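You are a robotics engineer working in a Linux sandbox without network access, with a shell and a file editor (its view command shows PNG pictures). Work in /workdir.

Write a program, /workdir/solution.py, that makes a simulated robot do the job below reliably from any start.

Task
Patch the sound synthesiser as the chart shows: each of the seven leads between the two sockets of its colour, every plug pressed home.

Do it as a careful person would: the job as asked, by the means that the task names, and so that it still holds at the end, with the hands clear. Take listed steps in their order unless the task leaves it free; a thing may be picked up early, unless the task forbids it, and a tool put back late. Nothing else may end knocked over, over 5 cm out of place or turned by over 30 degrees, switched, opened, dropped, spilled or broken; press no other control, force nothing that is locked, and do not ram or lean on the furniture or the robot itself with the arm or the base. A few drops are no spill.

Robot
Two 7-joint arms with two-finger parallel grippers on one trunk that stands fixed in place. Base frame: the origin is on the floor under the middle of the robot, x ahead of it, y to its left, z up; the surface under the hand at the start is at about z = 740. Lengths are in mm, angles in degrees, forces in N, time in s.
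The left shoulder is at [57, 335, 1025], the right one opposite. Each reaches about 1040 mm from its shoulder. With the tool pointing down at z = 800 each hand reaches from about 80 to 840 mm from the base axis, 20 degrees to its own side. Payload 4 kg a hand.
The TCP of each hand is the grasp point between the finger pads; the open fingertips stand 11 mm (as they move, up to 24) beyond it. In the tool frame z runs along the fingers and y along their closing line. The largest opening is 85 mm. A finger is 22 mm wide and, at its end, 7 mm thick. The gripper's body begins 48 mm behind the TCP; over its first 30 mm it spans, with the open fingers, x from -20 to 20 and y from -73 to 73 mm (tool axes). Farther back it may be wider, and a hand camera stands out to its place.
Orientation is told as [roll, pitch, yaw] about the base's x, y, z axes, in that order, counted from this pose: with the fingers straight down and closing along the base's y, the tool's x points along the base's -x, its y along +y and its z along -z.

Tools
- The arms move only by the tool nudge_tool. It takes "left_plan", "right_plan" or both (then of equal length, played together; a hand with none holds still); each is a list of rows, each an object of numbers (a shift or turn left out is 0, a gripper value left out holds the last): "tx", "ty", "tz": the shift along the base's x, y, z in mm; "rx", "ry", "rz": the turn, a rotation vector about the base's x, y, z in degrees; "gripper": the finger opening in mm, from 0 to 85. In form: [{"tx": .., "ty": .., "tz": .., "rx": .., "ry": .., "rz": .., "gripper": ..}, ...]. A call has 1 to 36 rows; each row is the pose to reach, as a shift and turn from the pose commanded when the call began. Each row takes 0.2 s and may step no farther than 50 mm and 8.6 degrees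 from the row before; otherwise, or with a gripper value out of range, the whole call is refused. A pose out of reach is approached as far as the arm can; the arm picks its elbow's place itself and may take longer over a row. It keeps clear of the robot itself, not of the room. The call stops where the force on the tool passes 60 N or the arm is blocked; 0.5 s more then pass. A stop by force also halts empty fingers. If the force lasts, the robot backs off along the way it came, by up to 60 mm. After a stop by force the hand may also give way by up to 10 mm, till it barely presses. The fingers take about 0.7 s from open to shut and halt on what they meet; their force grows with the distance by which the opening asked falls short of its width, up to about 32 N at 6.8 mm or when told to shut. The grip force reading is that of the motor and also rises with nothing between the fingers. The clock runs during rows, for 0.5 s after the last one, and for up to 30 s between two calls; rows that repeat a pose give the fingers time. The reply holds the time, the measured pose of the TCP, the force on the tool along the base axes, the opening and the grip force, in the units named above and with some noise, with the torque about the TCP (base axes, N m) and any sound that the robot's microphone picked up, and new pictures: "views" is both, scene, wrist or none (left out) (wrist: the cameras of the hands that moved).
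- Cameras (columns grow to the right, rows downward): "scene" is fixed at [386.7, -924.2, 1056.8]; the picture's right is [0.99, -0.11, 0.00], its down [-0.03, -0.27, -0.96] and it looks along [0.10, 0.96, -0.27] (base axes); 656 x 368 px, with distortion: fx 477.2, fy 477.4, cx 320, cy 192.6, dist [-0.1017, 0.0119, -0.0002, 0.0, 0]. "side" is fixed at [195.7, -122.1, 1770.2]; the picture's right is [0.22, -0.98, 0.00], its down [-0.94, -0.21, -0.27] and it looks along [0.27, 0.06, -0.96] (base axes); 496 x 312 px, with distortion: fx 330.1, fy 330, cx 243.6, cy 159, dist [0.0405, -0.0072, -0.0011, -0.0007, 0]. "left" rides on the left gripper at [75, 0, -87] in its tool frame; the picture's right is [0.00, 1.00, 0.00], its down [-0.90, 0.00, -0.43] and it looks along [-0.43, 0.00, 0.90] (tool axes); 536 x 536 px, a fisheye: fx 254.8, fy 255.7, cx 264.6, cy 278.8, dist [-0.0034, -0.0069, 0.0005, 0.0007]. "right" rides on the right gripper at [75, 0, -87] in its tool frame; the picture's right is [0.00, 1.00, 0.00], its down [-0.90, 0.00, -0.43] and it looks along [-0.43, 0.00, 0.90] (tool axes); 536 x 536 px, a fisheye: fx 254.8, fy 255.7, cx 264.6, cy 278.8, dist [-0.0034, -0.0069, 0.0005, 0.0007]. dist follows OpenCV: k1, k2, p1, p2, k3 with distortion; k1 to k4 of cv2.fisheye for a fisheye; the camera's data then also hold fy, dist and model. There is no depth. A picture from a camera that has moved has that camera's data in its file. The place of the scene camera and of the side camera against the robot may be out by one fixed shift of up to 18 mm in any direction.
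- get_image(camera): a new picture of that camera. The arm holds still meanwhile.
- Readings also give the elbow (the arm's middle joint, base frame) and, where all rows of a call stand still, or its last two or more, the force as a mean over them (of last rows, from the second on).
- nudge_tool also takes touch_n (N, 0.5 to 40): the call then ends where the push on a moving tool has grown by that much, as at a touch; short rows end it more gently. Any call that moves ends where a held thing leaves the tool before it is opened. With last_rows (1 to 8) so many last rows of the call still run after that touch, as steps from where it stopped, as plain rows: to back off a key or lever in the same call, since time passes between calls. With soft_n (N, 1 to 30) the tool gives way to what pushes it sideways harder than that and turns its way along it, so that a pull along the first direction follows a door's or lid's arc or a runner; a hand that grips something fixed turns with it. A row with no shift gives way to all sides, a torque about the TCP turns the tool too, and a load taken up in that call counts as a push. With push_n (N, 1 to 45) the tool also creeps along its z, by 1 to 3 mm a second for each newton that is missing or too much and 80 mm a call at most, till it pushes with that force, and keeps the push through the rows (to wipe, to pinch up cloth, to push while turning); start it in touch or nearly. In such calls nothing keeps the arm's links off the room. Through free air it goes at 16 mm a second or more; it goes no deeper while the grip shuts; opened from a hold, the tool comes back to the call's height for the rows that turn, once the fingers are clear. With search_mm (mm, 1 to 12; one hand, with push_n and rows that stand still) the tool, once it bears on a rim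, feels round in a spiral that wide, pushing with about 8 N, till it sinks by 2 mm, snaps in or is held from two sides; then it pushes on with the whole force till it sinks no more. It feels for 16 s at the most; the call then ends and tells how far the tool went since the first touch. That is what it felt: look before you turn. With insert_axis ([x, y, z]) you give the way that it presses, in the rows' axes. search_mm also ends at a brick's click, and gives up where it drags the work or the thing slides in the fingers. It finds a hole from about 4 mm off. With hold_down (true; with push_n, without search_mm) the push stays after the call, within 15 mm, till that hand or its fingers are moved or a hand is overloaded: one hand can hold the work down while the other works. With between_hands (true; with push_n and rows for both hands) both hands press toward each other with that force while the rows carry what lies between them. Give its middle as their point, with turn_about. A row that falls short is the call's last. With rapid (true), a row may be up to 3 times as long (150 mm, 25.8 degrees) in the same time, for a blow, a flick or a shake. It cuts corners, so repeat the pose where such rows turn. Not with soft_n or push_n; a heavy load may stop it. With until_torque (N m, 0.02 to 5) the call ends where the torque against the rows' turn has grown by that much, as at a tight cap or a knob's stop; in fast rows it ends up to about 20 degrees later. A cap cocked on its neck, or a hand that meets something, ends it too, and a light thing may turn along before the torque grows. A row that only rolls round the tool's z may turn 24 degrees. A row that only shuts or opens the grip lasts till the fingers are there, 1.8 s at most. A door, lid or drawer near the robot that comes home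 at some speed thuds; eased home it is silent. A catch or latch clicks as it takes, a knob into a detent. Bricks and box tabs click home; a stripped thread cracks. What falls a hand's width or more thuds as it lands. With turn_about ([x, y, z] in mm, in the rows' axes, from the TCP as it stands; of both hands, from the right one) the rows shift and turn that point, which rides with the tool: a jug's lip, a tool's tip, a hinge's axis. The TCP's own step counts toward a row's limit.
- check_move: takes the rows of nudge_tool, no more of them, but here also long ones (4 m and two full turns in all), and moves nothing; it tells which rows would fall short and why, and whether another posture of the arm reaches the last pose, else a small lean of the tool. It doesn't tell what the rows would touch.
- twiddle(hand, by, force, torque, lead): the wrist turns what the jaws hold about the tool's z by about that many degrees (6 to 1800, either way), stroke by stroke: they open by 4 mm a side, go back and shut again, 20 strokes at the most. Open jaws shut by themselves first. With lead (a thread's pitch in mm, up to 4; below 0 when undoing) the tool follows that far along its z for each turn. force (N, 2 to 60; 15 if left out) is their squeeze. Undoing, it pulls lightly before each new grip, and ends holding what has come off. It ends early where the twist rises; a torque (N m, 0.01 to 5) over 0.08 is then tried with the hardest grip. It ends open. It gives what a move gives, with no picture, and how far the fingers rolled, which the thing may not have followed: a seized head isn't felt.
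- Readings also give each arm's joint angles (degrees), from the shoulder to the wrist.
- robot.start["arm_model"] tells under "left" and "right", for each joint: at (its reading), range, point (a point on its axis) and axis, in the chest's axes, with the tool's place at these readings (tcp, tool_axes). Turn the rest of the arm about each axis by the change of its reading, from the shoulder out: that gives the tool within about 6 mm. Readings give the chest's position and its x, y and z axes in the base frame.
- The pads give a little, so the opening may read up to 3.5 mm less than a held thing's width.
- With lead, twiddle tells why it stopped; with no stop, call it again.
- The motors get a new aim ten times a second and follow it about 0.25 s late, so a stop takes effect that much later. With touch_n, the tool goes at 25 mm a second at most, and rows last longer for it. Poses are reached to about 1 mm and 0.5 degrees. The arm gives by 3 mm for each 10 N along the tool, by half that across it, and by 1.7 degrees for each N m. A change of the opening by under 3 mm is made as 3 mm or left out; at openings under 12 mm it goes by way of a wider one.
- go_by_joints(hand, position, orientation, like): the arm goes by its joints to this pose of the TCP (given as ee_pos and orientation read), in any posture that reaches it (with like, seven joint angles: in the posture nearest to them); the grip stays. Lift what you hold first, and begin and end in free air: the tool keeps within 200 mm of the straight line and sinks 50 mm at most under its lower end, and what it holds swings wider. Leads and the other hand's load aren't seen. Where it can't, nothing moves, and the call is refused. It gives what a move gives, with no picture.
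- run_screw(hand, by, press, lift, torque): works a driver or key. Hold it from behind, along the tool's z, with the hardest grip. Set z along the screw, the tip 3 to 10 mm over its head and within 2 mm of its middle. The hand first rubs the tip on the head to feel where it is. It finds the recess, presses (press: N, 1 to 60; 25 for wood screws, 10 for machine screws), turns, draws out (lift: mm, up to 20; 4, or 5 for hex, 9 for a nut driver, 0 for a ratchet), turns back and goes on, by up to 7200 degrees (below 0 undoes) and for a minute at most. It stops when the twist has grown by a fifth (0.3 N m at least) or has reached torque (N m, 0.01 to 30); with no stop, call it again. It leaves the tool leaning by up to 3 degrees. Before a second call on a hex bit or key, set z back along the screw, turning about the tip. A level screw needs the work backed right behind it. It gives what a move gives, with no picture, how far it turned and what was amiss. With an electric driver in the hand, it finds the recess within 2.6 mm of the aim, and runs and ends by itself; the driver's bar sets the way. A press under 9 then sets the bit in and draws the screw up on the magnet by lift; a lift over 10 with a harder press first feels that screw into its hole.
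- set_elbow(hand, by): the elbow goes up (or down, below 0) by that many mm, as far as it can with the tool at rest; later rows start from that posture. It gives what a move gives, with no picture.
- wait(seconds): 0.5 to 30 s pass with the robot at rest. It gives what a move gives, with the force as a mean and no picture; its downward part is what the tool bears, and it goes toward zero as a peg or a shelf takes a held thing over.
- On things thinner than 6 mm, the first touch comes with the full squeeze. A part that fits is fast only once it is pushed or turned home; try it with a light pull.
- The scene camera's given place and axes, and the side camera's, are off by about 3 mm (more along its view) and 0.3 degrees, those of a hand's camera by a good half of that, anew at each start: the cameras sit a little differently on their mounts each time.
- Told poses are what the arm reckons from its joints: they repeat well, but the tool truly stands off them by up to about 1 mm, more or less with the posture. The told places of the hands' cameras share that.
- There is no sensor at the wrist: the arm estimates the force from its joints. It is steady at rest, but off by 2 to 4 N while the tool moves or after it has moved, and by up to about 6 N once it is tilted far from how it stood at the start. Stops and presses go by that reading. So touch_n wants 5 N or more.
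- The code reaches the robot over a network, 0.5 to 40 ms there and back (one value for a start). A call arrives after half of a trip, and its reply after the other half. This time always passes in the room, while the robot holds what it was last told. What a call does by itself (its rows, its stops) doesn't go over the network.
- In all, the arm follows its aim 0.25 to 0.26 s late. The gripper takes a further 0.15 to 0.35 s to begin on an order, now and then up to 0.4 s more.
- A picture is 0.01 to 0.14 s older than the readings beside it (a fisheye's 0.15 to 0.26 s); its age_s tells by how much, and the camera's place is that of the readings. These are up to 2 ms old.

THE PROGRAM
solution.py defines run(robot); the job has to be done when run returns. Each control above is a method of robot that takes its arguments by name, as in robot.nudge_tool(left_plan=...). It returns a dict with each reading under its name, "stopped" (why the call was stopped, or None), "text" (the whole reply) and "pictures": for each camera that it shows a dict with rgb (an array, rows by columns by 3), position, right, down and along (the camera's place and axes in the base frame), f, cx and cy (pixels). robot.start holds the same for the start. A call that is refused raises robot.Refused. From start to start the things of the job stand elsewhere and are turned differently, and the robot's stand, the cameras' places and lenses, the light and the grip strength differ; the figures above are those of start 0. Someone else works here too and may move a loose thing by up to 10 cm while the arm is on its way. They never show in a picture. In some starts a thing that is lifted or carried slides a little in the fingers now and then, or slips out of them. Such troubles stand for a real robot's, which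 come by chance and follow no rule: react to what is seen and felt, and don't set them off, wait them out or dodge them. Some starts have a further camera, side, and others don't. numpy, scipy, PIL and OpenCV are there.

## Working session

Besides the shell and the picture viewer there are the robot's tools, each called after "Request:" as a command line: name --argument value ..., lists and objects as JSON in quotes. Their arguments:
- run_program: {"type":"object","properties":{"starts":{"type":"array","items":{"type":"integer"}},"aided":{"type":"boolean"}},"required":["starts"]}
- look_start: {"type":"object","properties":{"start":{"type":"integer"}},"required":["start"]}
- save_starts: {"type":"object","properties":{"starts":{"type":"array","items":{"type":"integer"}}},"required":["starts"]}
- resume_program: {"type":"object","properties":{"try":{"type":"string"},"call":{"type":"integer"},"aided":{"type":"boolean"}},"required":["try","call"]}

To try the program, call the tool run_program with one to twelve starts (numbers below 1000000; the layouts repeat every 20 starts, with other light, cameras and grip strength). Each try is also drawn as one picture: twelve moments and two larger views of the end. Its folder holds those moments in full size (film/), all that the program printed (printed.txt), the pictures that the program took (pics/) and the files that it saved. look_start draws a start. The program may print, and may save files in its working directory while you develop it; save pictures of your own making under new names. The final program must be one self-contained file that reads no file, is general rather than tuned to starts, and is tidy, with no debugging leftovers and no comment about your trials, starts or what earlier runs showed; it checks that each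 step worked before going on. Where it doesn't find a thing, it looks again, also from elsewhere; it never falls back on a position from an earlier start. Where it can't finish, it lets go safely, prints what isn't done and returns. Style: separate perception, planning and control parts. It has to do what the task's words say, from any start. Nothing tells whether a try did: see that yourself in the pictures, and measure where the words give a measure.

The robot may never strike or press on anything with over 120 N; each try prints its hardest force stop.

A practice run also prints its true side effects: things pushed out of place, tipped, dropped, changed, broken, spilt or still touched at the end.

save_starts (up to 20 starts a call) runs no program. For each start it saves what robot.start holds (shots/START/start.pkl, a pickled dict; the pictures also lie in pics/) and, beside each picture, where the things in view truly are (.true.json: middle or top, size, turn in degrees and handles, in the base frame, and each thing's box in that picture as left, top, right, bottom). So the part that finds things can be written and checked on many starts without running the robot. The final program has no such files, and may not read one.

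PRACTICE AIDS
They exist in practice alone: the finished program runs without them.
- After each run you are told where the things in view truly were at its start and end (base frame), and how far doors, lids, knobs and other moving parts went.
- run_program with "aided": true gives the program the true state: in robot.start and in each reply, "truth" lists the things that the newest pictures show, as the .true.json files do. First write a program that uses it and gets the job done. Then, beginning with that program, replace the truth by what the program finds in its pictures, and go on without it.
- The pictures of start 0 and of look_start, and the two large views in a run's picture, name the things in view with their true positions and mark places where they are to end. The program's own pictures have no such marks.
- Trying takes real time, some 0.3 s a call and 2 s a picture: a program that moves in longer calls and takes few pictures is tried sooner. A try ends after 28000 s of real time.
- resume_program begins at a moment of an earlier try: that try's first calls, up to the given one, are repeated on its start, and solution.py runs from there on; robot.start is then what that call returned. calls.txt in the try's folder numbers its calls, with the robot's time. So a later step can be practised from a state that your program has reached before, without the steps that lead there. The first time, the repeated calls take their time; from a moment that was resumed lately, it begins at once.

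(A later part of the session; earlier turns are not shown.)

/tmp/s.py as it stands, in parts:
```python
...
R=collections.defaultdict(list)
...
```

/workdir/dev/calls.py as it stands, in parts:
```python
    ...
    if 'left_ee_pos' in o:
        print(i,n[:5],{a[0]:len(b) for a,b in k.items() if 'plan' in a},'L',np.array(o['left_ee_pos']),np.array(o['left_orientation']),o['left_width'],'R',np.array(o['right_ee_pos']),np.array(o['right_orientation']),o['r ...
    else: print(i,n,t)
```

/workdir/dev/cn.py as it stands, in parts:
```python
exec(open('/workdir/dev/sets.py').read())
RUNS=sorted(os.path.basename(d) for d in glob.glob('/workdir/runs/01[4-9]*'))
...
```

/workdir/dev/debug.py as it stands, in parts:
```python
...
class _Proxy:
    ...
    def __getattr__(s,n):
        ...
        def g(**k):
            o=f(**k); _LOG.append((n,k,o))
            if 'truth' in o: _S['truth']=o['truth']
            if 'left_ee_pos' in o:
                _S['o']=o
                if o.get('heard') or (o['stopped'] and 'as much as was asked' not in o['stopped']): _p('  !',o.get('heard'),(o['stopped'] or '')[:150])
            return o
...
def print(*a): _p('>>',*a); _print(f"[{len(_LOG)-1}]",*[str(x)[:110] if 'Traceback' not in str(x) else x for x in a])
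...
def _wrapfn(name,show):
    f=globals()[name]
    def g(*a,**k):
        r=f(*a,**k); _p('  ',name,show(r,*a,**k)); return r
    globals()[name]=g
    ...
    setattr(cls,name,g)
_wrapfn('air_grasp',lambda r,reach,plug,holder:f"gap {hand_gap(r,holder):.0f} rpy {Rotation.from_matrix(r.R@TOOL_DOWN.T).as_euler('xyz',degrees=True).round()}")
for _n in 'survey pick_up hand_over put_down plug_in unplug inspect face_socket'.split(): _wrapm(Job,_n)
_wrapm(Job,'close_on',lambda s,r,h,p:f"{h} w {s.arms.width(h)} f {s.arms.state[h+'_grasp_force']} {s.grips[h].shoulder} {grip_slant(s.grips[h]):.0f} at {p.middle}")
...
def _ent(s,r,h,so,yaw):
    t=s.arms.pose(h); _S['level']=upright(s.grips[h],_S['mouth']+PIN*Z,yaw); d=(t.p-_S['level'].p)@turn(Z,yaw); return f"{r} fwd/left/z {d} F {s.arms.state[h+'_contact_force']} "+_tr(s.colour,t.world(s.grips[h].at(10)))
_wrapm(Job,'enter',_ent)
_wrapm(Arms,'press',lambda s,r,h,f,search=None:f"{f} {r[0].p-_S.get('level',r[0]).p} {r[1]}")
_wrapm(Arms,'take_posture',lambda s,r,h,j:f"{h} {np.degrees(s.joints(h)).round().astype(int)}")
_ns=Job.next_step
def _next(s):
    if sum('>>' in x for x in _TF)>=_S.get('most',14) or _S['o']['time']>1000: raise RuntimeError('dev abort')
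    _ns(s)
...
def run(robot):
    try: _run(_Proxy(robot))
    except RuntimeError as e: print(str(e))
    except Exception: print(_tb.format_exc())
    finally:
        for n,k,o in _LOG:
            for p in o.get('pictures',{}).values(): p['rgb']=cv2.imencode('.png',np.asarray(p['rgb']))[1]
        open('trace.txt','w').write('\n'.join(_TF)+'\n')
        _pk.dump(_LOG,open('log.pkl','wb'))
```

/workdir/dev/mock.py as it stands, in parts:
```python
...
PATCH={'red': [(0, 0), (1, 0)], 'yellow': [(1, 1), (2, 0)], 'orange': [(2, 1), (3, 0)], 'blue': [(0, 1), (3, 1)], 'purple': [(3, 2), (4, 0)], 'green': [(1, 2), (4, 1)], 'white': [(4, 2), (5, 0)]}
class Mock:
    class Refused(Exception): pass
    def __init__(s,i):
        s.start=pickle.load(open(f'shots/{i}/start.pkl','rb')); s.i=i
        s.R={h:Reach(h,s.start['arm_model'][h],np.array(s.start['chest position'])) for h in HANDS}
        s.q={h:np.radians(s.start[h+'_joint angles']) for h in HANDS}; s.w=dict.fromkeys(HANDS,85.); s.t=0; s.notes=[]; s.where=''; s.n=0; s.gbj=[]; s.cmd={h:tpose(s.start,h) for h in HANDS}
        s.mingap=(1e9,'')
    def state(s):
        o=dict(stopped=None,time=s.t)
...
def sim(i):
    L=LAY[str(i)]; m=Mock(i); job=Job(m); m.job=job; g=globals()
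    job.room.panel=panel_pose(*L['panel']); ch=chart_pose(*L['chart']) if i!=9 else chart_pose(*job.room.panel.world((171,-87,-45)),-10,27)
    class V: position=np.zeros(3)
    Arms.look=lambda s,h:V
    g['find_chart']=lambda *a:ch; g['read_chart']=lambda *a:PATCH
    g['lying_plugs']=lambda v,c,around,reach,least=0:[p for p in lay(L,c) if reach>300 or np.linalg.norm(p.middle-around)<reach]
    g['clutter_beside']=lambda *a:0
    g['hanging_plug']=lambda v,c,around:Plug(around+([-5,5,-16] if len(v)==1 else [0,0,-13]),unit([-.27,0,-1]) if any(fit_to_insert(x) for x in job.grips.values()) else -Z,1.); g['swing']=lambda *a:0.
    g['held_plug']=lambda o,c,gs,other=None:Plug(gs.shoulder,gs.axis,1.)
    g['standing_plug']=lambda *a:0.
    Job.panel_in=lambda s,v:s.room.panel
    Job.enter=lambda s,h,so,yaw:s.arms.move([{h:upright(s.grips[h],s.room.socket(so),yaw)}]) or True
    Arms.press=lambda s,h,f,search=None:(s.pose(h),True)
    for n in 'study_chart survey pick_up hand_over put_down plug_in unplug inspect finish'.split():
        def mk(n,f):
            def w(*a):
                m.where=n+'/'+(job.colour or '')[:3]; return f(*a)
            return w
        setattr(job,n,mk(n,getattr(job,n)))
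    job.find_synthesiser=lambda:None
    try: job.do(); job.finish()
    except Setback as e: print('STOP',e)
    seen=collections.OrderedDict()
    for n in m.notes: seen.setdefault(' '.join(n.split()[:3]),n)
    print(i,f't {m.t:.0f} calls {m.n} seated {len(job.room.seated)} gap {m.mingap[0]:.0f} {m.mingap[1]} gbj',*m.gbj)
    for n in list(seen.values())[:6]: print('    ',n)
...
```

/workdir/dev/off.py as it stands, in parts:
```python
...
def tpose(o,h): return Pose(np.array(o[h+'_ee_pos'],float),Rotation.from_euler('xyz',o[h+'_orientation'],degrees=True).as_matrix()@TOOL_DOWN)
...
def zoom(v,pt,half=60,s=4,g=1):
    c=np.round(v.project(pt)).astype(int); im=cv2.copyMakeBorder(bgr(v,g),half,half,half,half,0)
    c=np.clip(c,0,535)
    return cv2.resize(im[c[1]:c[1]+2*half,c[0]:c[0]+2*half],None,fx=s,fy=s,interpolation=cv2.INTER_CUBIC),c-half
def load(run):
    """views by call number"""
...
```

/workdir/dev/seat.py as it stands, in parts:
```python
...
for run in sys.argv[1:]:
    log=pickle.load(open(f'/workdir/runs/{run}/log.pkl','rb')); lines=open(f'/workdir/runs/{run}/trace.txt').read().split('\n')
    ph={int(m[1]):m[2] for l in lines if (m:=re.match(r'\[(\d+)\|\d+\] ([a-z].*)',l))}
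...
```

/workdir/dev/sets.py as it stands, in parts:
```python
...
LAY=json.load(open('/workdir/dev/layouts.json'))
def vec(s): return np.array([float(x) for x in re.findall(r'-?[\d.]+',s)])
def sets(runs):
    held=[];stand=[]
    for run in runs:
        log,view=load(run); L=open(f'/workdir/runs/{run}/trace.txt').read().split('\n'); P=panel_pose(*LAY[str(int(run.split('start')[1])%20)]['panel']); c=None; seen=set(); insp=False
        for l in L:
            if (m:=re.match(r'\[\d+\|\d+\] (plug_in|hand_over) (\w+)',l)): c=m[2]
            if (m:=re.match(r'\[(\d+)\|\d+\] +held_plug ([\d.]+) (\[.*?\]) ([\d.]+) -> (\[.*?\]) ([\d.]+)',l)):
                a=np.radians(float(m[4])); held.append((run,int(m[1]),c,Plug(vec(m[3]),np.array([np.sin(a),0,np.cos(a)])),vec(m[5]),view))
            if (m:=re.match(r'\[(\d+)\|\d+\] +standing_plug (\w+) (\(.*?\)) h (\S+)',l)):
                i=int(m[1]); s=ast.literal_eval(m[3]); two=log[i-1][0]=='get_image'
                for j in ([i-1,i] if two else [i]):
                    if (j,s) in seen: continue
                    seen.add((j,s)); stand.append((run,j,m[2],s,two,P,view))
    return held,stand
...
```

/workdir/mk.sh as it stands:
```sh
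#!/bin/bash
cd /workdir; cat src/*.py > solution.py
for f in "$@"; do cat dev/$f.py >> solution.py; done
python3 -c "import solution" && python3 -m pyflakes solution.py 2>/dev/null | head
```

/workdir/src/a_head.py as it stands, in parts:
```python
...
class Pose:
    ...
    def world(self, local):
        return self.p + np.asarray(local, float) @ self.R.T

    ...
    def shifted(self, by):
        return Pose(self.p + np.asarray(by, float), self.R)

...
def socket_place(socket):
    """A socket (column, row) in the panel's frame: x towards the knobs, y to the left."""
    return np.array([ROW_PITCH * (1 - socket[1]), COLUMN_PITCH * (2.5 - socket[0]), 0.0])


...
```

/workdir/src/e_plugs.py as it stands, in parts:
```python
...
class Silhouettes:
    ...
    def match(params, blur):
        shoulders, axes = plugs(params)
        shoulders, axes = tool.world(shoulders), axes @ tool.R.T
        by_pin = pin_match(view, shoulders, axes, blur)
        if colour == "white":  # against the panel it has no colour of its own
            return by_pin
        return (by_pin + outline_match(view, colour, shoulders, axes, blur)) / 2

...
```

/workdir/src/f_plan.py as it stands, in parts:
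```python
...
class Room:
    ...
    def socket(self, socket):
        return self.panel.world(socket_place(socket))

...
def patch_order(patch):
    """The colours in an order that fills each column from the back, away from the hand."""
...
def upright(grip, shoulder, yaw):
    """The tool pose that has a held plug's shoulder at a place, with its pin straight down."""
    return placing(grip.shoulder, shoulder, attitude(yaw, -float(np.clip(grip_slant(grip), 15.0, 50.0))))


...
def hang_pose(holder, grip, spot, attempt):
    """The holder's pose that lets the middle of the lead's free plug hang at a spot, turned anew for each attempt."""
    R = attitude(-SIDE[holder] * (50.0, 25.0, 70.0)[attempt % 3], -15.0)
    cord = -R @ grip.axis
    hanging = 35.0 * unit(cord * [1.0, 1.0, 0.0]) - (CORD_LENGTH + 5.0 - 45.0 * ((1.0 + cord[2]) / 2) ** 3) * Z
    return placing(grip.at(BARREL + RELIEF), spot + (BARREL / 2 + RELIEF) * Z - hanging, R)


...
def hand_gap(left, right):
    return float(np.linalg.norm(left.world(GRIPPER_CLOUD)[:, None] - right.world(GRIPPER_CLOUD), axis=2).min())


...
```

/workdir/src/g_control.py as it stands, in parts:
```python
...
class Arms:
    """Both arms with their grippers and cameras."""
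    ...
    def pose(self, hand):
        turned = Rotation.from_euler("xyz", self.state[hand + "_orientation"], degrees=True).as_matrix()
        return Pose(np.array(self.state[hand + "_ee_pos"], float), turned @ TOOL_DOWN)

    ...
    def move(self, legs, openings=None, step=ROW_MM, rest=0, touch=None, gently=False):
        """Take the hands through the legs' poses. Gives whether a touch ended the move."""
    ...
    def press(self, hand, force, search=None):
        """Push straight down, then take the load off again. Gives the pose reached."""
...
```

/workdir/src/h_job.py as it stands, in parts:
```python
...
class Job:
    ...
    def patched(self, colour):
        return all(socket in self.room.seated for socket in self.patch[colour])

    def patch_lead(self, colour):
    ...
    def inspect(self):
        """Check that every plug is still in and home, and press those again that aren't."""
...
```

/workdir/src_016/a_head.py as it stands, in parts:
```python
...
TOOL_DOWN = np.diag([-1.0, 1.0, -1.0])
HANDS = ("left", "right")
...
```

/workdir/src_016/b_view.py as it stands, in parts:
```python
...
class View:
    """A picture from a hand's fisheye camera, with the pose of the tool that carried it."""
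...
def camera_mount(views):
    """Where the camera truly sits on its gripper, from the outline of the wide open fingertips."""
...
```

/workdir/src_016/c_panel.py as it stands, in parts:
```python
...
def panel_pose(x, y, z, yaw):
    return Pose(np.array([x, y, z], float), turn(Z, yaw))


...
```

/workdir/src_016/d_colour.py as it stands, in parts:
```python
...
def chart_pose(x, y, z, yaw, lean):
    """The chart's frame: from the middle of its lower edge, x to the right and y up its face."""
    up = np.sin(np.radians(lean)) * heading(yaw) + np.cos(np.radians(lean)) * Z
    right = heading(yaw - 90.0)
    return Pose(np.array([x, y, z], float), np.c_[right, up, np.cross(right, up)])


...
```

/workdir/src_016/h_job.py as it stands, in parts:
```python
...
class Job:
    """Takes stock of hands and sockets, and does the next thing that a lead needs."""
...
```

```bash
cd /workdir && python3 - <<'E'
s=open('dev/debug.py').read()
s=s.replace('''_wrapfn('air_grasp',lambda r,reach,plug,holder:f"gap {hand_gap(r,holder):.0f} rpy {Rotation.from_matrix(r.R@TOOL_DOWN.T).as_euler('xyz',degrees=True).round()}")''',
'''_wrapfn('air_grasps',lambda r,reach,plug,holder:f"gap {hand_gap(r[0],holder):.0f} rpy {Rotation.from_matrix(r[0].R@TOOL_DOWN.T).as_euler('xyz',degrees=True).round()}")
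_wrapfn('cord_near',lambda r,*a:r)''')
s=s.replace("unplug inspect face_socket","unplug inspect face_socket sweep pull_out")
s=s.replace('return f"{r} fwd/left/z','return f"True fwd/left/z')
s=s.replace('''f"{f} {r[0].p-_S.get('level',r[0]).p} {r[1]}")''','''f"{f} {r.p-_S.get('level',r).p} {s.snaps>_S.get('sn',0)}"+str(_S.update(sn=s.snaps) or ''))''')
s=s.replace('''def _next(s):
''','''_STATES={}
def _plain(x):
    if isinstance(x,Pose): return ('Pose',x.p,x.R)
    if isinstance(x,Plug): return ('Plug',x.shoulder,x.axis,x.score)
    if isinstance(x,dict): return {k:_plain(v) for k,v in x.items()}
    if isinstance(x,list): return [_plain(v) for v in x]
    return set(x) if isinstance(x,set) else x
def _next(s):
    _STATES[len(_LOG)-1]=_plain(dict(job={k:v for k,v in s.__dict__.items() if k not in('arms','room','reaches')},room=s.room.__dict__,arms=dict(mounts=s.arms.mounts,snaps=s.arms.snaps,pops=s.arms.pops)))
''')
s=s.replace("_S['o']['time']>1000","_S['o']['time']>_S.get('tmax',1400)")
s=s.replace("        _pk.dump(_LOG,","        _pk.dump(_STATES,open('states.pkl','wb'))\n        _pk.dump(_LOG,")
open('dev/debug.py','w').write(s)
s=open('dev/mock.py').read()
s=s.replace("Job.enter=lambda s,h,so,yaw:s.arms.move([{h:upright(s.grips[h],s.room.socket(so),yaw)}]) or True","def ent(s,h,so,yaw):\n        s.cramped.add(so); s.arms.move([{h:upright(s.grips[h],s.room.socket(so)+6*Z,yaw)}]); return s.arms.pose(h).shifted(8*Z)\n    Job.enter=ent")
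s=s.replace("Arms.press=lambda s,h,f,search=None:(s.pose(h),True)","def press(s,h,f,search=None):\n        s.move([{h:s.pose(h).shifted(-6*Z)}]); s.snaps+=1; return s.pose(h)\n    Arms.press=press\n    g['hang_pose']=lambda a,b,c,d:_hp(a,b,c,int(os.environ.get('AT',0)))")
s=s.replace("class Mock:","_hp=hang_pose\nclass Mock:")
open('dev/mock.py','w').write(s)
E
cat > dev/mkres.py <<'E'
# mkres.py RUN call [leads]  -> dev/res.py
exec(open('/workdir/dev/sets.py').read())
import base64
run,call=sys.argv[1],int(sys.argv[2]); leads=int(sys.argv[3]) if len(sys.argv)>3 else 7
log,view=load(run); st=log[0][2]; f=f'/workdir/runs/{run}/states.pkl'
if os.path.exists(f): S=pickle.load(open(f,'rb'))[call]
else:
    L=LAY[str(int(run.split('start')[1])%20)]; P=panel_pose(*L['panel']); C=chart_pose(*L['chart']); seated={}; grips={}; 
    PATCH={'red': [(0, 0), (1, 0)], 'yellow': [(1, 1), (2, 0)], 'orange': [(2, 1), (3, 0)], 'blue': [(0, 1), (3, 1)], 'purple': [(3, 2), (4, 0)], 'green': [(1, 2), (4, 1)], 'white': [(4, 2), (5, 0)]}
    for l in open(f'/workdir/runs/{run}/trace.txt'):
        if int(re.match(r'\[(\d+)',l)[1])>call: break
        if (m:=re.search(r'standing_plug (\w+) (\(.*?\))',l)): seated[ast.literal_eval(m[2])]=m[1]
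        if (m:=re.search(r'close_on (\w+) .*?(\[.*?\]) (\d+)',l)): a=np.radians(float(m[3])); grips.pop(m[1],0); grips[m[1]]=('Plug',vec(m[2]),np.array([np.sin(a),0,np.cos(a)]),1.)
        if (m:=re.search(r'(pick_up|plug_in|hand_over) (\w+)',l)): c=m[2]
    o=[x[2] for x in log[:call+1] if 'left_width' in x[2]][-1]; grips={h:g for h,g in grips.items() if o[h+'_width']<14}
    dec=lambda p:{**p,'rgb':cv2.imdecode(p['rgb'],1) if np.ndim(p['rgb'])<3 else p['rgb']}
    M={h:camera_mount([View(dec(st['pictures'][h]),tpose(st,h),st[h+'_width'])]) for h in HANDS}
    S=dict(job=dict(patch=PATCH,colour=c,grips=grips),room=dict(panel=('Pose',P.p,P.R),chart=('Pose',C.p,C.R),seated=seated),arms=dict(mounts=M,snaps=len(seated),pops=0))
    print(seated,grips.keys(),c)
S['start']={**[x[2] for x in log[:call+1] if 'left_width' in x[2]][-1],'arm_model':st['arm_model'],'chest position':st['chest position'],'pictures':{}}
S['start'].pop('truth',0)
open('/workdir/dev/res.py','w').write(f'''
import base64 as _b
_R=_pk.loads(_b.b64decode({base64.b64encode(pickle.dumps(S))!r}))
def _rich(x):
    if isinstance(x,tuple) and x and isinstance(x[0],str) and x[0] in('Pose','Plug'): return globals()[x[0]](*x[1:])
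    if isinstance(x,dict): return {{k:_rich(v) for k,v in x.items()}}
    if isinstance(x,list): return [_rich(v) for v in x]
    return x
_pi=_Proxy.__init__
def _pinit(s,r):
    _pi(s,r); s.start=_S['o']=_R['start']
_Proxy.__init__=_pinit
def _do(s):
    _S['job']=s
    s.__dict__.update(_rich(_R['job'])); s.room.__dict__.update(_rich(_R['room'])); s.arms.__dict__.update(_R['arms']); _S['sn']=s.arms.snaps
    for c in [c for c in patch_order(s.patch) if not s.patched(c)][:{leads}]: s.patch_lead(c)
    s.inspect()
Job.do=_do
''')
open('/workdir/dev/res_mounts.pkl','wb').write(pickle.dumps(S['arms']['mounts']))
E
python3 dev/mkres.py 016_start12 179 1 && ./mk.sh debug res; (AT=0 python3 dev/mock.py 0 3 6 9 12 15 18; AT=1 python3 dev/mock.py 0 3 6 9 13 ) > /tmp/m1.txt & AT=2 python3 dev/mock.py 0 3 6 9 13 16 19 > /tmp/m2.txt; wait; cat /tmp/m1.txt /tmp/m2.txt | cut -c1-220
```

```text
{(1, 0): 'red', (0, 0): 'red', (2, 0): 'yellow', (1, 1): 'yellow'} dict_keys(['left', 'right']) orange
0 t 491 calls 241 seated 14 gap 89 plug_in/whi gbj hand_over/red:l:3 pick_up/yel:l:43 hand_over/ora:r:31 hand_over/pur:r:31
3 t 506 calls 244 seated 14 gap 89 plug_in/whi gbj hand_over/red:l:7 hand_over/red:l:3 plug_in/red:l:0 hand_over/pur:l:3 hand_over/gre:l:2 hand_over/whi:r:0
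6 t 505 calls 247 seated 14 gap 89 inspect/whi gbj hand_over/red:r:97 hand_over/red:l:5 plug_in/yel:r:26 pick_up/ora:l:29 pick_up/blu:l:44 plug_in/blu:r:26 hand_over/pur:l:2 hand_over/gre:l:15 plug_in/whi:r:26
9 t 510 calls 247 seated 14 gap 88 plug_in/yel gbj hand_over/red:l:9 hand_over/red:r:15 hand_over/red:l:3 hand_over/yel:r:1 hand_over/ora:r:19 hand_over/ora:r:1 hand_over/gre:l:2 hand_over/whi:r:1
12 t 524 calls 252 seated 14 gap 78 plug_in/blu gbj study_chart/:l:11 study_chart/:r:11 hand_over/yel:r:7 hand_over/ora:r:4 hand_over/ora:r:4 hand_over/blu:r:3 hand_over/blu:l:20 plug_in/blu:l:5 hand_over/pur:l:4 plug_in
15 t 513 calls 248 seated 14 gap 89 plug_in/yel gbj study_chart/:r:20 hand_over/yel:r:1 hand_over/yel:r:1 hand_over/ora:r:29 hand_over/ora:l:3 hand_over/blu:l:24 hand_over/blu:r:1 hand_over/gre:l:13 hand_over/whi:r:13 ha
18 t 491 calls 240 seated 14 gap 89 plug_in/yel gbj study_chart/:r:99 hand_over/red:l:2 hand_over/ora:l:15 pick_up/gre:l:18
0 t 500 calls 245 seated 14 gap 80 hand_over/whi gbj hand_over/red:r:41 hand_over/red:l:7 hand_over/yel:l:32 hand_over/yel:r:4 pick_up/blu:l:31 hand_over/pur:l:3 hand_over/gre:l:5 hand_over/whi:r:5 hand_over/whi:l:28
3 t 503 calls 243 seated 14 gap 80 hand_over/blu gbj hand_over/red:l:15 hand_over/yel:r:9 hand_over/ora:r:3 hand_over/blu:r:1 hand_over/pur:l:2 hand_over/gre:l:13 hand_over/whi:r:3
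6 t 511 calls 249 seated 14 gap 80 hand_over/yel gbj hand_over/red:l:9 hand_over/red:r:97 hand_over/yel:r:1 plug_in/yel:r:37 hand_over/ora:l:7 hand_over/ora:l:3 hand_over/blu:r:4 hand_over/pur:l:4 hand_over/pur:r:27 hand
9 t 500 calls 243 seated 14 gap 80 hand_over/whi gbj hand_over/red:l:10 hand_over/red:r:15 hand_over/red:l:3 hand_over/yel:r:4 hand_over/ora:r:4 hand_over/gre:l:9 hand_over/whi:r:9
13 t 497 calls 243 seated 14 gap 67 plug_in/gre gbj hand_over/red:l:9 hand_over/red:r:12 hand_over/red:l:3 hand_over/yel:r:3 hand_over/blu:r:1 hand_over/blu:r:1 hand_over/whi:r:1
red lead: the right hand fell short by 20 mm and 4 degrees
red lead: the right hand fell short by 20 mm and 4 degrees
red lead: the right hand fell short by 20 mm and 4 degrees
red lead: the right hand fell short by 20 mm and 4 degrees
red lead: the right hand fell short by 20 mm and 4 degrees
red lead: the right hand fell short by 20 mm and 4 degrees
red lead: the right hand fell short by 20 mm and 4 degrees
red lead: the right hand fell short by 20 mm and 4 degrees
red lead: the right hand fell short by 20 mm and 4 degrees
red lead: the right hand fell short by 20 mm and 4 degrees
red lead: the right hand fell short by 20 mm and 4 degrees
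red lead: the right hand fell short by 20 mm and 4 degrees
red lead: the right hand fell short by 20 mm and 4 degrees
red lead: the right hand fell short by 20 mm and 4 degrees
yellow lead: the right hand fell short by 33 mm and 6 degrees
yellow lead: the right hand fell short by 34 mm and 6 degrees
yellow lead: the right hand fell short by 33 mm and 6 degrees
yellow lead: the right hand fell short by 34 mm and 6 degrees
yellow lead: the right hand fell short by 33 mm and 6 degrees
yellow lead: the right hand fell short by 34 mm and 6 degrees
yellow lead: the right hand fell short by 33 mm and 6 degrees
yellow lead: the right hand fell short by 34 mm and 6 degrees
yellow lead: the right hand fell short by 33 mm and 6 degrees
yellow lead: the right hand fell short by 34 mm and 6 degrees
yellow lead: the right hand fell short by 33 mm and 6 degrees
yellow lead: the right hand fell short by 34 mm and 6 degrees
yellow lead: the right hand fell short by 33 mm and 6 degrees
yellow lead: the right hand fell short by 34 mm and 6 degrees
yellow lead: the right hand fell short by 33 mm and 6 degrees
orange lead: the right hand fell short by 21 mm and 4 degrees
orange lead: the right hand fell short by 20 mm and 4 degrees
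orange lead: the right hand fell short by 20 mm and 4 degrees
orange lead: the right hand fell short by 20 mm and 4 degrees
orange lead: the right hand fell short by 20 mm and 4 degrees
orange lead: the right hand fell short by 20 mm and 4 degrees
orange lead: the right hand fell short by 20 mm and 4 degrees
orange lead: the right hand fell short by 20 mm and 4 degrees
orange lead: the right hand fell short by 20 mm and 4 degrees
orange lead: the right hand fell short by 20 mm and 4 degrees
orange lead: the right hand fell short by 20 mm and 4 degrees
orange lead: the right hand fell short by 20 mm and 4 degrees
orange lead: the right hand fell short by 20 mm and 4 degrees
orange lead: the right hand fell short by 20 mm and 4 degrees
blue lead: the right hand fell short by 33 mm and 6 degrees
blue lead: the right hand fell short by 33 mm and 6 degrees
blue lead: the right hand fell short by 33 mm and 6 degrees
blue lead: the right hand fell short by 33 mm and 6 degrees
blue lead: the right hand fell short by 33 mm and 6 degrees
blue lead: the right hand fell short by 33 mm and 6 degrees
blue lead: the right hand fell short by 33 mm and 6 degrees
blue lead: the right hand fell short by 33 mm and 6 degrees
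blue lead: the right hand fell short by 33 mm and 6 degrees
blue lead: the right hand fell short by 33 mm and 6 degrees
blue lead: the right hand fell short by 33 mm and 6 degrees
blue lead: the right hand fell short by 33 mm and 6 degrees
blue lead: the right hand fell short by 33 mm and 6 degrees
blue lead: the right hand fell short by 33 mm and 6 degrees
blue lead: the right hand fell short by 33 mm and 6 degrees
purple lead: the right hand fell short by 20 mm and 4 degrees
purple lead: the right hand fell short by 20 mm and 4 degrees
purple lead: the right hand fell short by 20 mm and 4 degrees
purple lead: the right hand fell short by 20 mm and 4 degrees
purple lead: the right hand fell short by 20 mm and 4 degrees
purple lead: the right hand fell short by 20 mm and 4 degrees
purple lead: the right hand fell short by 20 mm and 4 degrees
purple lead: the right hand fell short by 20 mm and 4 degrees
purple lead: the right hand fell short by 20 mm and 4 degrees
purple lead: the right hand fell short by 20 mm and 4 degrees
purple lead: the right hand fell short by 20 mm and 4 degrees
purple lead: the right hand fell short by 20 mm and 4 degrees
purple lead: the right hand fell short by 20 mm and 4 degrees
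purple lead: the right hand fell short by 20 mm and 4 degrees
green lead: the right hand fell short by 20 mm and 4 degrees
green lead: the right hand fell short by 20 mm and 4 degrees
green lead: the right hand fell short by 20 mm and 4 degrees
green lead: the right hand fell short by 20 mm and 4 degrees
green lead: the right hand fell short by 20 mm and 4 degrees
green lead: the right hand fell short by 20 mm and 4 degrees
green lead: the right hand fell short by 20 mm and 4 degrees
green lead: the right hand fell short by 20 mm and 4 degrees
green lead: the right hand fell short by 20 mm and 4 degrees
green lead: the right hand fell short by 20 mm and 4 degrees
green lead: the right hand fell short by 20 mm and 4 degrees
green lead: the right hand fell short by 20 mm and 4 degrees
green lead: the right hand fell short by 20 mm and 4 degrees
green lead: the right hand fell short by 20 mm and 4 degrees
white lead: the right hand fell short by 34 mm and 6 degrees
white lead: the right hand fell short by 40 mm and 7 degrees
white lead: the right hand fell short by 40 mm and 7 degrees
white lead: the right hand fell short by 40 mm and 7 degrees
white lead: the right hand fell short by 40 mm and 7 degrees
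white lead: the right hand fell short by 40 mm and 7 degrees
white lead: the right hand fell short by 40 mm and 7 degrees
white lead: the right hand fell short by 40 mm and 7 degrees
white lead: the right hand fell short by 40 mm and 7 degrees
white lead: the right hand fell short by 40 mm and 7 degrees
white lead: the right hand fell short by 40 mm and 7 degrees
white lead: the right hand fell short by 40 mm and 7 degrees
white lead: the right hand fell short by 40 mm and 7 degrees
white lead: the right hand fell short by 40 mm and 7 degrees
white lead: the right hand fell short by 40 mm and 7 degrees
red lead: the right hand fell short by 20 mm and 4 degrees
red lead: the right hand fell short by 20 mm and 4 degrees
red lead: the right hand fell short by 20 mm and 4 degrees
red lead: the right hand fell short by 20 mm and 4 degrees
red lead: the right hand fell short by 20 mm and 4 degrees
red lead: the right hand fell short by 20 mm and 4 degrees
red lead: the right hand fell short by 20 mm and 4 degrees
red lead: the right hand fell short by 20 mm and 4 degrees
red lead: the right hand fell short by 20 mm and 4 degrees
red lead: the right hand fell short by 20 mm and 4 degrees
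red lead: the right hand fell short by 20 mm and 4 degrees
red lead: the right hand fell short by 20 mm and 4 degrees
red lead: the right hand fell short by 20 mm and 4 degrees
red lead: the right hand fell short by 20 mm and 4 degrees
yellow lead: the right hand fell short by 33 mm and 6 degrees
yellow lead: the right hand fell short by 34 mm and 6 degrees
yellow lead: the right hand fell short by 33 mm and 6 degrees
yellow lead: the right hand fell short by 34 mm and 6 degrees
yellow lead: the right hand fell short by 33 mm and 6 degrees
yellow lead: the right hand fell short by 34 mm and 6 degrees
yellow lead: the right hand fell short by 33 mm and 6 degrees
yellow lead: the right hand fell short by 34 mm and 6 degrees
yellow lead: the right hand fell short by 33 mm and 6 degrees
yellow lead: the right hand fell short by 34 mm and 6 degrees
yellow lead: the right hand fell short by 33 mm and 6 degrees
yellow lead: the right hand fell short by 34 mm and 6 degrees
yellow lead: the right hand fell short by 33 mm and 6 degrees
yellow lead: the right hand fell short by 34 mm and 6 degrees
yellow lead: the right hand fell short by 33 mm and 6 degrees
orange lead: the right hand fell short by 20 mm and 4 degrees
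orange lead: the right hand fell short by 20 mm and 4 degrees
orange lead: the right hand fell short by 20 mm and 4 degrees
orange lead: the right hand fell short by 20 mm and 4 degrees
orange lead: the right hand fell short by 20 mm and 4 degrees
orange lead: the right hand fell short by 20 mm and 4 degrees
orange lead: the right hand fell short by 20 mm and 4 degrees
orange lead: the right hand fell short by 20 mm and 4 degrees
orange lead: the right hand fell short by 20 mm and 4 degrees
orange lead: the right hand fell short by 20 mm and 4 degrees
orange lead: the right hand fell short by 20 mm and 4 degrees
orange lead: the right hand fell short by 20 mm and 4 degrees
orange lead: the right hand fell short by 20 mm and 4 degrees
orange lead: the right hand fell short by 20 mm and 4 degrees
blue lead: the right hand fell short by 33 mm and 6 degrees
blue lead: the right hand fell short by 33 mm and 6 degrees
blue lead: the right hand fell short by 33 mm and 6 degrees
blue lead: the right hand fell short by 33 mm and 6 degrees
blue lead: the right hand fell short by 33 mm and 6 degrees
blue lead: the right hand fell short by 33 mm and 6 degrees
blue lead: the right hand fell short by 33 mm and 6 degrees
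blue lead: the right hand fell short by 33 mm and 6 degrees
blue lead: the right hand fell short by 33 mm and 6 degrees
blue lead: the right hand fell short by 33 mm and 6 degrees
blue lead: the right hand fell short by 33 mm and 6 degrees
blue lead: the right hand fell short by 33 mm and 6 degrees
blue lead: the right hand fell short by 33 mm and 6 degrees
blue lead: the right hand fell short by 33 mm and 6 degrees
blue lead: the right hand fell short by 33 mm and 6 degrees
purple lead: the right hand fell short by 20 mm and 4 degrees
purple lead: the right hand fell short by 20 mm and 4 degrees
purple lead: the right hand fell short by 20 mm and 4 degrees
purple lead: the right hand fell short by 20 mm and 4 degrees
purple lead: the right hand fell short by 20 mm and 4 degrees
purple lead: the right hand fell short by 20 mm and 4 degrees
purple lead: the right hand fell short by 20 mm and 4 degrees
purple lead: the right hand fell short by 20 mm and 4 degrees
purple lead: the right hand fell short by 20 mm and 4 degrees
purple lead: the right hand fell short by 20 mm and 4 degrees
purple lead: the right hand fell short by 20 mm and 4 degrees
purple lead: the right hand fell short by 20 mm and 4 degrees
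purple lead: the right hand fell short by 20 mm and 4 degrees
purple lead: the right hand fell short by 20 mm and 4 degrees
green lead: the right hand fell short by 20 mm and 4 degrees
green lead: the right hand fell short by 20 mm and 4 degrees
green lead: the right hand fell short by 20 mm and 4 degrees
green lead: the right hand fell short by 20 mm and 4 degrees
green lead: the right hand fell short by 20 mm and 4 degrees
green lead: the right hand fell short by 20 mm and 4 degrees
green lead: the right hand fell short by 20 mm and 4 degrees
green lead: the right hand fell short by 20 mm and 4 degrees
green lead: the right hand fell short by 20 mm and 4 degrees
green lead: the right hand fell short by 20 mm and 4 degrees
green lead: the right hand fell short by 20 mm and 4 degrees
green lead: the right hand fell short by 20 mm and 4 degrees
green lead: the right hand fell short by 20 mm and 4 degrees
green lead: the right hand fell short by 20 mm and 4 degrees
white lead: the right hand fell short by 38 mm and 7 degrees
white lead: the right hand fell short by 40 mm and 7 degrees
white lead: the right hand fell short by 40 mm and 7 degrees
white lead: the right hand fell short by 40 mm and 7 degrees
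white lead: the right hand fell short by 40 mm and 7 degrees
white lead: the right hand fell short by 40 mm and 7 degrees
white lead: the right hand fell short by 40 mm and 7 degrees
white lead: the right hand fell short by 40 mm and 7 degrees
white lead: the right hand fell short by 40 mm and 7 degrees
white lead: the right hand fell short by 40 mm and 7 degrees
white lead: the right hand fell short by 40 mm and 7 degrees
white lead: the right hand fell short by 40 mm and 7 degrees
white lead: the right hand fell short by 40 mm and 7 degrees
white lead: the right hand fell short by 40 mm and 7 degrees
white lead: the right hand fell short by 40 mm and 7 degrees
red lead: the right hand fell short by 20 mm and 4 degrees
red lead: the right hand fell short by 20 mm and 4 degrees
red lead: the right hand fell short by 20 mm and 4 degrees
red lead: the right hand fell short by 20 mm and 4 degrees
red lead: the right hand fell short by 20 mm and 4 degrees
red lead: the right hand fell short by 20 mm and 4 degrees
red lead: the right hand fell short by 20 mm and 4 degrees
red lead: the right hand fell short by 20 mm and 4 degrees
red lead: the right hand fell short by 20 mm and 4 degrees
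red lead: the right hand fell short by 20 mm and 4 degrees
red lead: the right hand fell short by 20 mm and 4 degrees
red lead: the right hand fell short by 20 mm and 4 degrees
red lead: the right hand fell short by 20 mm and 4 degrees
red lead: the right hand fell short by 20 mm and 4 degrees
yellow lead: the right hand fell short by 33 mm and 6 degrees
yellow lead: the right hand fell short by 34 mm and 6 degrees
yellow lead: the right hand fell short by 33 mm and 6 degrees
yellow lead: the right hand fell short by 34 mm and 6 degrees
yellow lead: the right hand fell short by 33 mm and 6 degrees
yellow lead: the right hand fell short by 34 mm and 6 degrees
yellow lead: the right hand fell short by 33 mm and 6 degrees
yellow lead: the right hand fell short by 34 mm and 6 degrees
yellow lead: the right hand fell short by 33 mm and 6 degrees
yellow lead: the right hand fell short by 34 mm and 6 degrees
yellow lead: the right hand fell short by 33 mm and 6 degrees
yellow lead: the right hand fell short by 34 mm and 6 degrees
yellow lead: the right hand fell short by 33 mm and 6 degrees
yellow lead: the right hand fell short by 34 mm and 6 degrees
yellow lead: the right hand fell short by 33 mm and 6 degrees
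orange lead: the right hand fell short by 20 mm and 4 degrees
orange lead: the right hand fell short by 20 mm and 4 degrees
orange lead: the right hand fell short by 20 mm and 4 degrees
orange lead: the right hand fell short by 20 mm and 4 degrees
orange lead: the right hand fell short by 20 mm and 4 degrees
orange lead: the right hand fell short by 20 mm and 4 degrees
orange lead: the right hand fell short by 20 mm and 4 degrees
orange lead: the right hand fell short by 20 mm and 4 degrees
orange lead: the right hand fell short by 20 mm and 4 degrees
orange lead: the right hand fell short by 20 mm and 4 degrees
orange lead: the right hand fell short by 20 mm and 4 degrees
orange lead: the right hand fell short by 20 mm and 4 degrees
orange lead: the right hand fell short by 20 mm and 4 degrees
orange lead: the right hand fell short by 20 mm and 4 degrees
blue lead: the right hand fell short by 33 mm and 6 degrees
blue lead: the right hand fell short by 33 mm and 6 degrees
blue lead: the right hand fell short by 33 mm and 6 degrees
blue lead: the right hand fell short by 33 mm and 6 degrees
blue lead: the right hand fell short by 33 mm and 6 degrees
blue lead: the right hand fell short by 33 mm and 6 degrees
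blue lead: the right hand fell short by 33 mm and 6 degrees
blue lead: the right hand fell short by 33 mm and 6 degrees
blue lead: the right hand fell short by 33 mm and 6 degrees
blue lead: the right hand fell short by 33 mm and 6 degrees
blue lead: the right hand fell short by 33 mm and 6 degrees
blue lead: the right hand fell short by 33 mm and 6 degrees
blue lead: the right hand fell short by 33 mm and 6 degrees
blue lead: the right hand fell short by 33 mm and 6 degrees
blue lead: the right hand fell short by 33 mm and 6 degrees
purple lead: the right hand fell short by 20 mm and 4 degrees
purple lead: the right hand fell short by 20 mm and 4 degrees
purple lead: the right hand fell short by 20 mm and 4 degrees
purple lead: the right hand fell short by 20 mm and 4 degrees
purple lead: the right hand fell short by 20 mm and 4 degrees
purple lead: the right hand fell short by 20 mm and 4 degrees
purple lead: the right hand fell short by 20 mm and 4 degrees
purple lead: the right hand fell short by 20 mm and 4 degrees
purple lead: the right hand fell short by 20 mm and 4 degrees
purple lead: the right hand fell short by 20 mm and 4 degrees
purple lead: the right hand fell short by 20 mm and 4 degrees
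purple lead: the right hand fell short by 20 mm and 4 degrees
purple lead: the right hand fell short by 20 mm and 4 degrees
purple lead: the right hand fell short by 20 mm and 4 degrees
green lead: the right hand fell short by 20 mm and 4 degrees
green lead: the right hand fell short by 20 mm and 4 degrees
green lead: the right hand fell short by 20 mm and 4 degrees
green lead: the right hand fell short by 20 mm and 4 degrees
green lead: the right hand fell short by 20 mm and 4 degrees
green lead: the right hand fell short by 20 mm and 4 degrees
green lead: the right hand fell short by 20 mm and 4 degrees
green lead: the right hand fell short by 20 mm and 4 degrees
green lead: the right hand fell short by 20 mm and 4 degrees
green lead: the right hand fell short by 20 mm and 4 degrees
green lead: the right hand fell short by 20 mm and 4 degrees
green lead: the right hand fell short by 20 mm and 4 degrees
green lead: the right hand fell short by 20 mm and 4 degrees
green lead: the right hand fell short by 20 mm and 4 degrees
white lead: the right hand fell short by 38 mm and 7 degrees
white lead: the right hand fell short by 40 mm and 7 degrees
white lead: the right hand fell short by 40 mm and 7 degrees
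white lead: the right hand fell short by 40 mm and 7 degrees
white lead: the right hand fell short by 40 mm and 7 degrees
white lead: the right hand fell short by 40 mm and 7 degrees
white lead: the right hand fell short by 40 mm and 7 degrees
white lead: the right hand fell short by 40 mm and 7 degrees
white lead: the right hand fell short by 40 mm and 7 degrees
white lead: the right hand fell short by 40 mm and 7 degrees
white lead: the right hand fell short by 40 mm and 7 degrees
white lead: the right hand fell short by 40 mm and 7 degrees
white lead: the right hand fell short by 40 mm and 7 degrees
white lead: the right hand fell short by 40 mm and 7 degrees
white lead: the right hand fell short by 40 mm and 7 degrees
0 t 3086 calls 906 seated 0 gap 89 inspect/whi gbj hand_over/blu:r:0 hand_over/whi:r:10 survey/yel:r:20 survey/blu:r:20 survey/gre:r:20 survey/whi:r:20 survey/yel:r:20 survey/blu:r:20 survey/gre:r:20 survey/whi:r:20
     hand_over/red right short 0.05 [ 455. -280. 1147.] [ -37.   64. -137.   85.   60.  117.  175.]
     hand_over/yel right short 0.07 [ 448. -290. 1201.] [ -41.   54. -134.   78.   55.  117.  175.]
     hand_over/ora right short 0.05 [ 455. -280. 1147.] [ -37.   64. -137.   85.   60.  117.  175.]
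     hand_over/blu right short 0.05 [ 460. -295. 1201.] [ -41.   54. -131.   75.   57.  117.  175.]
     hand_over/pur right short 0.05 [ 455. -280. 1147.] [ -37.   64. -137.   85.   60.  117.  175.]
     hand_over/gre right short 0.05 [ 455. -280. 1147.] [ -37.   64. -137.   85.   60.  117.  175.]
red lead: the right hand fell short by 27 mm and 5 degrees
red lead: the right hand fell short by 26 mm and 5 degrees
red lead: the right hand fell short by 26 mm and 5 degrees
red lead: the right hand fell short by 26 mm and 5 degrees
red lead: the right hand fell short by 26 mm and 5 degrees
red lead: the right hand fell short by 26 mm and 5 degrees
red lead: the right hand fell short by 26 mm and 5 degrees
red lead: the right hand fell short by 26 mm and 5 degrees
red lead: the right hand fell short by 26 mm and 5 degrees
red lead: the right hand fell short by 26 mm and 5 degrees
red lead: the right hand fell short by 26 mm and 5 degrees
red lead: the right hand fell short by 26 mm and 5 degrees
red lead: the right hand fell short by 26 mm and 5 degrees
red lead: the right hand fell short by 26 mm and 5 degrees
yellow lead: the right hand fell short by 37 mm and 7 degrees
yellow lead: the right hand fell short by 37 mm and 7 degrees
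yellow lead: the right hand fell short by 37 mm and 7 degrees
yellow lead: the right hand fell short by 37 mm and 7 degrees
yellow lead: the right hand fell short by 37 mm and 7 degrees
yellow lead: the right hand fell short by 37 mm and 7 degrees
yellow lead: the right hand fell short by 37 mm and 7 degrees
yellow lead: the right hand fell short by 37 mm and 7 degrees
yellow lead: the right hand fell short by 37 mm and 7 degrees
yellow lead: the right hand fell short by 37 mm and 7 degrees
yellow lead: the right hand fell short by 37 mm and 7 degrees
yellow lead: the right hand fell short by 37 mm and 7 degrees
yellow lead: the right hand fell short by 37 mm and 7 degrees
yellow lead: the right hand fell short by 37 mm and 7 degrees
yellow lead: the right hand fell short by 37 mm and 7 degreesTraceback (most recent call last):
  File "/workdir/dev/mock.py", line 87, in <module>
    for i in map(int,sys.argv[1:]): sim(i)
                                    ~~~^^^
  File "/workdir/dev/mock.py", line 80, in sim
    try: job.do(); job.finish()
         ~~~~~~^^
  File "/workdir/src/h_job.py", line 441, in do
    self.patch_lead(colour)
    ~~~~~~~~~~~~~~~^^^^^^^^
  File "/workdir/src/h_job.py", line 400, in patch_lead
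    self.next_step()
    ~~~~~~~~~~~~~~^^
  File "/workdir/src/h_job.py", line 387, in next_step
    self.hand_over((ready or holders)[0])
    ~~~~~~~~~~~~~~^^^^^^^^^^^^^^^^^^^^^^^
  File "/workdir/dev/mock.py", line 76, in w
    m.where=n+'/'+(job.colour or '')[:3]; return f(*a)
                                                 ~^^^^
  File "/workdir/src/h_job.py", line 211, in hand_over
    plug = self.find_hanging(OTHER[holder], self.present(holder))
                                            ~~~~~~~~~~~~^^^^^^^^
  File "/workdir/src/h_job.py", line 161, in present
    self.go({**ends, receiver: side_look(receiver, spot, 0)}, openings={receiver: WIDE}, rest=8, gently=True)
    ~~~~~~~^^^^^^^^^^^^^^^^^^^^^^^^^^^^^^^^^^^^^^^^^^^^^^^^^^^^^^^^^^^^^^^^^^^^^^^^^^^^^^^^^^^^^^^^^^^^^^^^^^
  File "/workdir/src/h_job.py", line 37, in go
    arms.move(legs, **options)
    ~~~~~~~~~^^^^^^^^^^^^^^^^^
  File "/workdir/src/g_control.py", line 114, in move
    stopped = self._follow(batch, openings, **({} if touch is None else {"touch_n": touch}))["stopped"]
              ~~~~~~~~~~~~^^^^^^^^^^^^^^^^^^^^^^^^^^^^^^^^^^^^^^^^^^^^^^^^^^^^^^^^^^^^^^^^^^
  File "/workdir/src/g_control.py", line 93, in _follow
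    return self._nudge({hand: self._rows(hand, [poses[hand] for poses in steps], (openings or {}).get(hand))
           ~~~~~~~~~~~^^^^^^^^^^^^^^^^^^^^^^^^^^^^^^^^^^^^^^^^^^^^^^^^^^^^^^^^^^^^^^^^^^^^^^^^^^^^^^^^^^^^^^
                        for hand in steps[0]}, **options)
                        ^^^^^^^^^^^^^^^^^^^^^^^^^^^^^^^^^
  File "/workdir/src/g_control.py", line 64, in _nudge
    return self._note(self.robot.nudge_tool(**{hand + "_plan": rows for hand, rows in plans.items()}, **options))
                      ~~~~~~~~~~~~~~~~~~~~~^^^^^^^^^^^^^^^^^^^^^^^^^^^^^^^^^^^^^^^^^^^^^^^^^^^^^^^^^^^^^^^^^^^^^
  File "/workdir/dev/mock.py", line 30, in nudge_tool
    d,a=s.cmd[h].gap(T); assert d<50 and a<8.6,(d,a)
                                ^^^^^^^^^^^^^^
AssertionError: (40.440818687173476, 8.924955336879757)
```

```bash
cd /workdir && sed -i 's/(50.0, 25.0, 70.0)\[attempt % 3\]/(50.0, 22.0, 36.0)[attempt % 3]/' src/f_plan.py && ./mk.sh debug res; (AT=1 python3 dev/mock.py 1 4 7 10 14 17 2>&1 | cut -c1-150 | uniq | head -20)
```

```text
1 t 489 calls 240 seated 14 gap 64 plug_in/gre gbj survey/:l:16 plug_in/red:r:4 hand_over/yel:r:1 hand_over/gre:l:3
4 t 492 calls 241 seated 14 gap 79 hand_over/yel gbj study_chart/:r:13 hand_over/red:l:10 hand_over/red:l:2 hand_over/yel:r:6 hand_over/gre:l:4
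7 t 504 calls 245 seated 14 gap 79 hand_over/yel gbj study_chart/:l:108 study_chart/:r:18 hand_over/red:l:1 hand_over/yel:r:2 hand_over/ora:l:11 hand_
10 t 498 calls 243 seated 14 gap 79 hand_over/yel gbj hand_over/red:l:12 hand_over/red:r:8 plug_in/red:l:1 hand_over/yel:r:4 hand_over/blu:r:4 hand_ov
14 t 506 calls 246 seated 14 gap 79 hand_over/whi gbj hand_over/red:l:19 hand_over/red:r:65 hand_over/yel:r:3 plug_in/yel:r:42 hand_over/blu:r:1 hand_
17 t 507 calls 245 seated 14 gap 79 hand_over/yel gbj study_chart/:l:95 study_chart/:r:13 hand_over/red:l:6 hand_over/yel:r:1 hand_over/ora:l:5 pick_u
```

Request:
resume_program --try "016_start12" --call 179 --aided true

```text
start 12: the program ran to its end; ended at 291 s after 31 calls; force stops 0; side effects: none; picture: runs/017_start12/film.png
truly, at the start (base frame, mm): red patch lead middle [462.0, 359.0, 742.0]; red plug middle [477.0, 256.0, 746.0], turned -160.0 degrees; red plug middle [516.0, 270.0, 746.0], turned 20.0 degrees; yellow patch lead middle [440.0, -350.0, 744.0]; yellow plug middle [389.0, -260.0, 746.0], turned 15.0 degrees; yellow plug middle [428.0, -245.0, 746.0], turned 8.0 degrees; green patch lead middle [252.0, 341.0, 743.0]; green plug middle [233.0, 238.0, 746.0], turned 49.0 degrees; green plug middle [275.0, 239.0, 746.0], turned 1.0 degrees; blue patch lead middle [472.0, -325.0, 742.0]; blue plug middle [486.0, -220.0, 746.0], turned 159.0 degrees; blue plug middle [525.0, -237.0, 746.0], turned -18.0 degrees; orange patch lead middle [216.0, -137.0, 742.0]; orange plug middle [256.0, -40.0, 746.0], turned -35.0 degrees; orange plug middle [291.0, -64.0, 746.0], turned -35.0 degrees; purple patch lead middle [213.0, 247.0, 742.0]
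truly, at the end (base frame, mm): red patch lead middle [509.0, 118.0, 814.0]; red plug middle [452.0, 144.0, 795.0], turned -91.0 degrees; red plug middle [459.0, 91.0, 795.0], turned 106.0 degrees; yellow patch lead middle [454.0, 15.0, 824.0]; yellow plug middle [425.0, 86.0, 795.0], turned -124.0 degrees; yellow plug middle [465.0, 37.0, 795.0], turned 108.0 degrees; green patch lead middle [252.0, 341.0, 743.0]; green plug middle [233.0, 238.0, 746.0], turned 49.0 degrees; green plug middle [275.0, 239.0, 746.0], turned 1.0 degrees; blue patch lead middle [471.0, -325.0, 742.0]; blue plug middle [486.0, -220.0, 746.0], turned 159.0 degrees; blue plug middle [525.0, -237.0, 746.0], turned -18.0 degrees; orange patch lead middle [497.0, 40.0, 847.0]; orange plug middle [471.0, -17.0, 795.0], turned 118.0 degrees; orange plug middle [432.0, 33.0, 795.0], turned -99.0 degrees; purple patch lead middle [213.0, 247.0, 742.0]
[31] Not patched: blue, purple, green, white
```

```bash
cd /workdir && cut -c1-160 runs/017_start12/trace.txt; cat > dev/pz.py <<'E'
# zoom on a socket in all pictures of a (resumed) run: pz.py RUN col row [calls]
exec(open('/workdir/dev/sets.py').read())
run=sys.argv[1]; s=(int(sys.argv[2]),int(sys.argv[3])); log=pickle.load(open(f'/workdir/runs/{run}/log.pkl','rb')); P=panel_pose(*LAY[str(int(run.split('start')[1])%20)]['panel']); ims=[]; last=None
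for i,(n,k,o) in enumerate(log):
    if 'left_ee_pos' in o: last=o
    if n=='get_image' and (len(sys.argv)<5 or str(i) in sys.argv[4:]):
        h=k['camera']; p=o['pictures'][h]; v=View({**p,'rgb':cv2.imdecode(p['rgb'],1)},tpose(last,h),last[h+'_width']); pt=P.world(socket_place(s))
        im,o_=zoom(v,pt+8*Z,64,2,0.8); cv2.putText(im,f'{i}',(4,18),0,.6,(0,255,255),1); ims.append(im)
ims=ims[:15]
while len(ims)%5: ims.append(0*ims[0])
cv2.imwrite('v/a.png',np.vstack([np.hstack(ims[k:k+5]) for k in range(0,len(ims),5)]))
E
python3 dev/pz.py 017_start12 3 0
```

```text
[0|247] plug_in orange right (3, 0)
[2|251]    held_plug 0.78 [10.3  0.  31.3] 40.0 -> [10.6 -0.2 31.5] 40.5 err [ 1.5  1.3 -0.9] tilt 1/118
[2|251]    cord_near 93.0
[2|251]    aim [0.1 0.2 0.1]
[5|256]    enter True fwd/left/z [ 1.7  0.1 -8.6] F [3.0, 2.1, 4.9] err [ 1.6  1.6 -1.4] tilt 1/118
[5|256] sweep orange right (3, 0)
[8|263]    held_plug 0.73 [10.6 -0.2 31.5] 40.5 -> [10.3  0.2 31.2] 40.5 err [ 1.2  1.5 -0.7] tilt 1/118
[8|263]    cord_near 0.0
[8|263]    aim [0.1 0.1 0.2]
[10|266]    enter True fwd/left/z [ 1.3  0.5 -8.7] F [2.4, 1.3, 7.1] err [ 1.1  1.8 -0.4] tilt 1/118
[11|269]   ! snap 
[12|270]    press 22.0 [  0.9   0.8 -15. ] True
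[15|272]    standing_plug orange (3, 0) h 1.0
[15|272] plug_in orange left (2, 1)
[17|276]    held_plug 0.71 [ 9.8 -0.  30.8] 39.0 -> [ 9.9 -0.3 31. ] 38.8 err [-0.3  0.1  0.1] tilt 1/-99
[17|276]    cord_near 0.0
[17|276]    aim [ 0.9 -0.6 -0.5]
[19|279]    enter True fwd/left/z [-0.4 -0.4 -7.5] F [-1.7, 1.3, 10.3] err [-0.  -0.6  0. ] tilt 1/-99
[20|282]   ! snap 
[21|282]    press 22.0 [ -0.9  -0.1 -13.4] True
[24|284]    standing_plug orange (2, 1) h 1.0
[24|284] inspect orange
[30|288]    standing_plug red (1, 0) h 0.5
[30|288]    standing_plug red (1, 0) h 0.0
[30|288]    standing_plug red (1, 0) h 1.0
[30|288]    standing_plug red (1, 0) h None
[30|288]    standing_plug red (0, 0) h 1.0
[30|288]    standing_plug red (0, 0) h 2.0
[30|288]    standing_plug red (0, 0) h 1.0
[30|288]    standing_plug red (0, 0) h None
[30|288]    standing_plug yellow (2, 0) h 0.5
[30|288]    standing_plug yellow (2, 0) h 0.5
[30|288]    standing_plug yellow (2, 0) h 0.5
[30|288]    standing_plug yellow (2, 0) h 0.5
[30|288]    standing_plug yellow (1, 1) h 1.5
[30|288]    standing_plug yellow (1, 1) h 1.5
[30|288]    standing_plug yellow (1, 1) h 1.0
[30|288]    standing_plug yellow (1, 1) h 1.0
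[30|288]    standing_plug orange (3, 0) h 0.5
[30|288]    standing_plug orange (3, 0) h 1.5
[30|288]    standing_plug orange (3, 0) h 3.0
[30|288]    standing_plug orange (3, 0) h 0.5
[30|288]    standing_plug orange (2, 1) h 1.0
[30|288]    standing_plug orange (2, 1) h 1.5
[30|288]    standing_plug orange (2, 1) h 1.5
[30|288]    standing_plug orange (2, 1) h 1.5
[30|288] put_down orange
[31|291] >> Not patched: blue, purple, green, white
```

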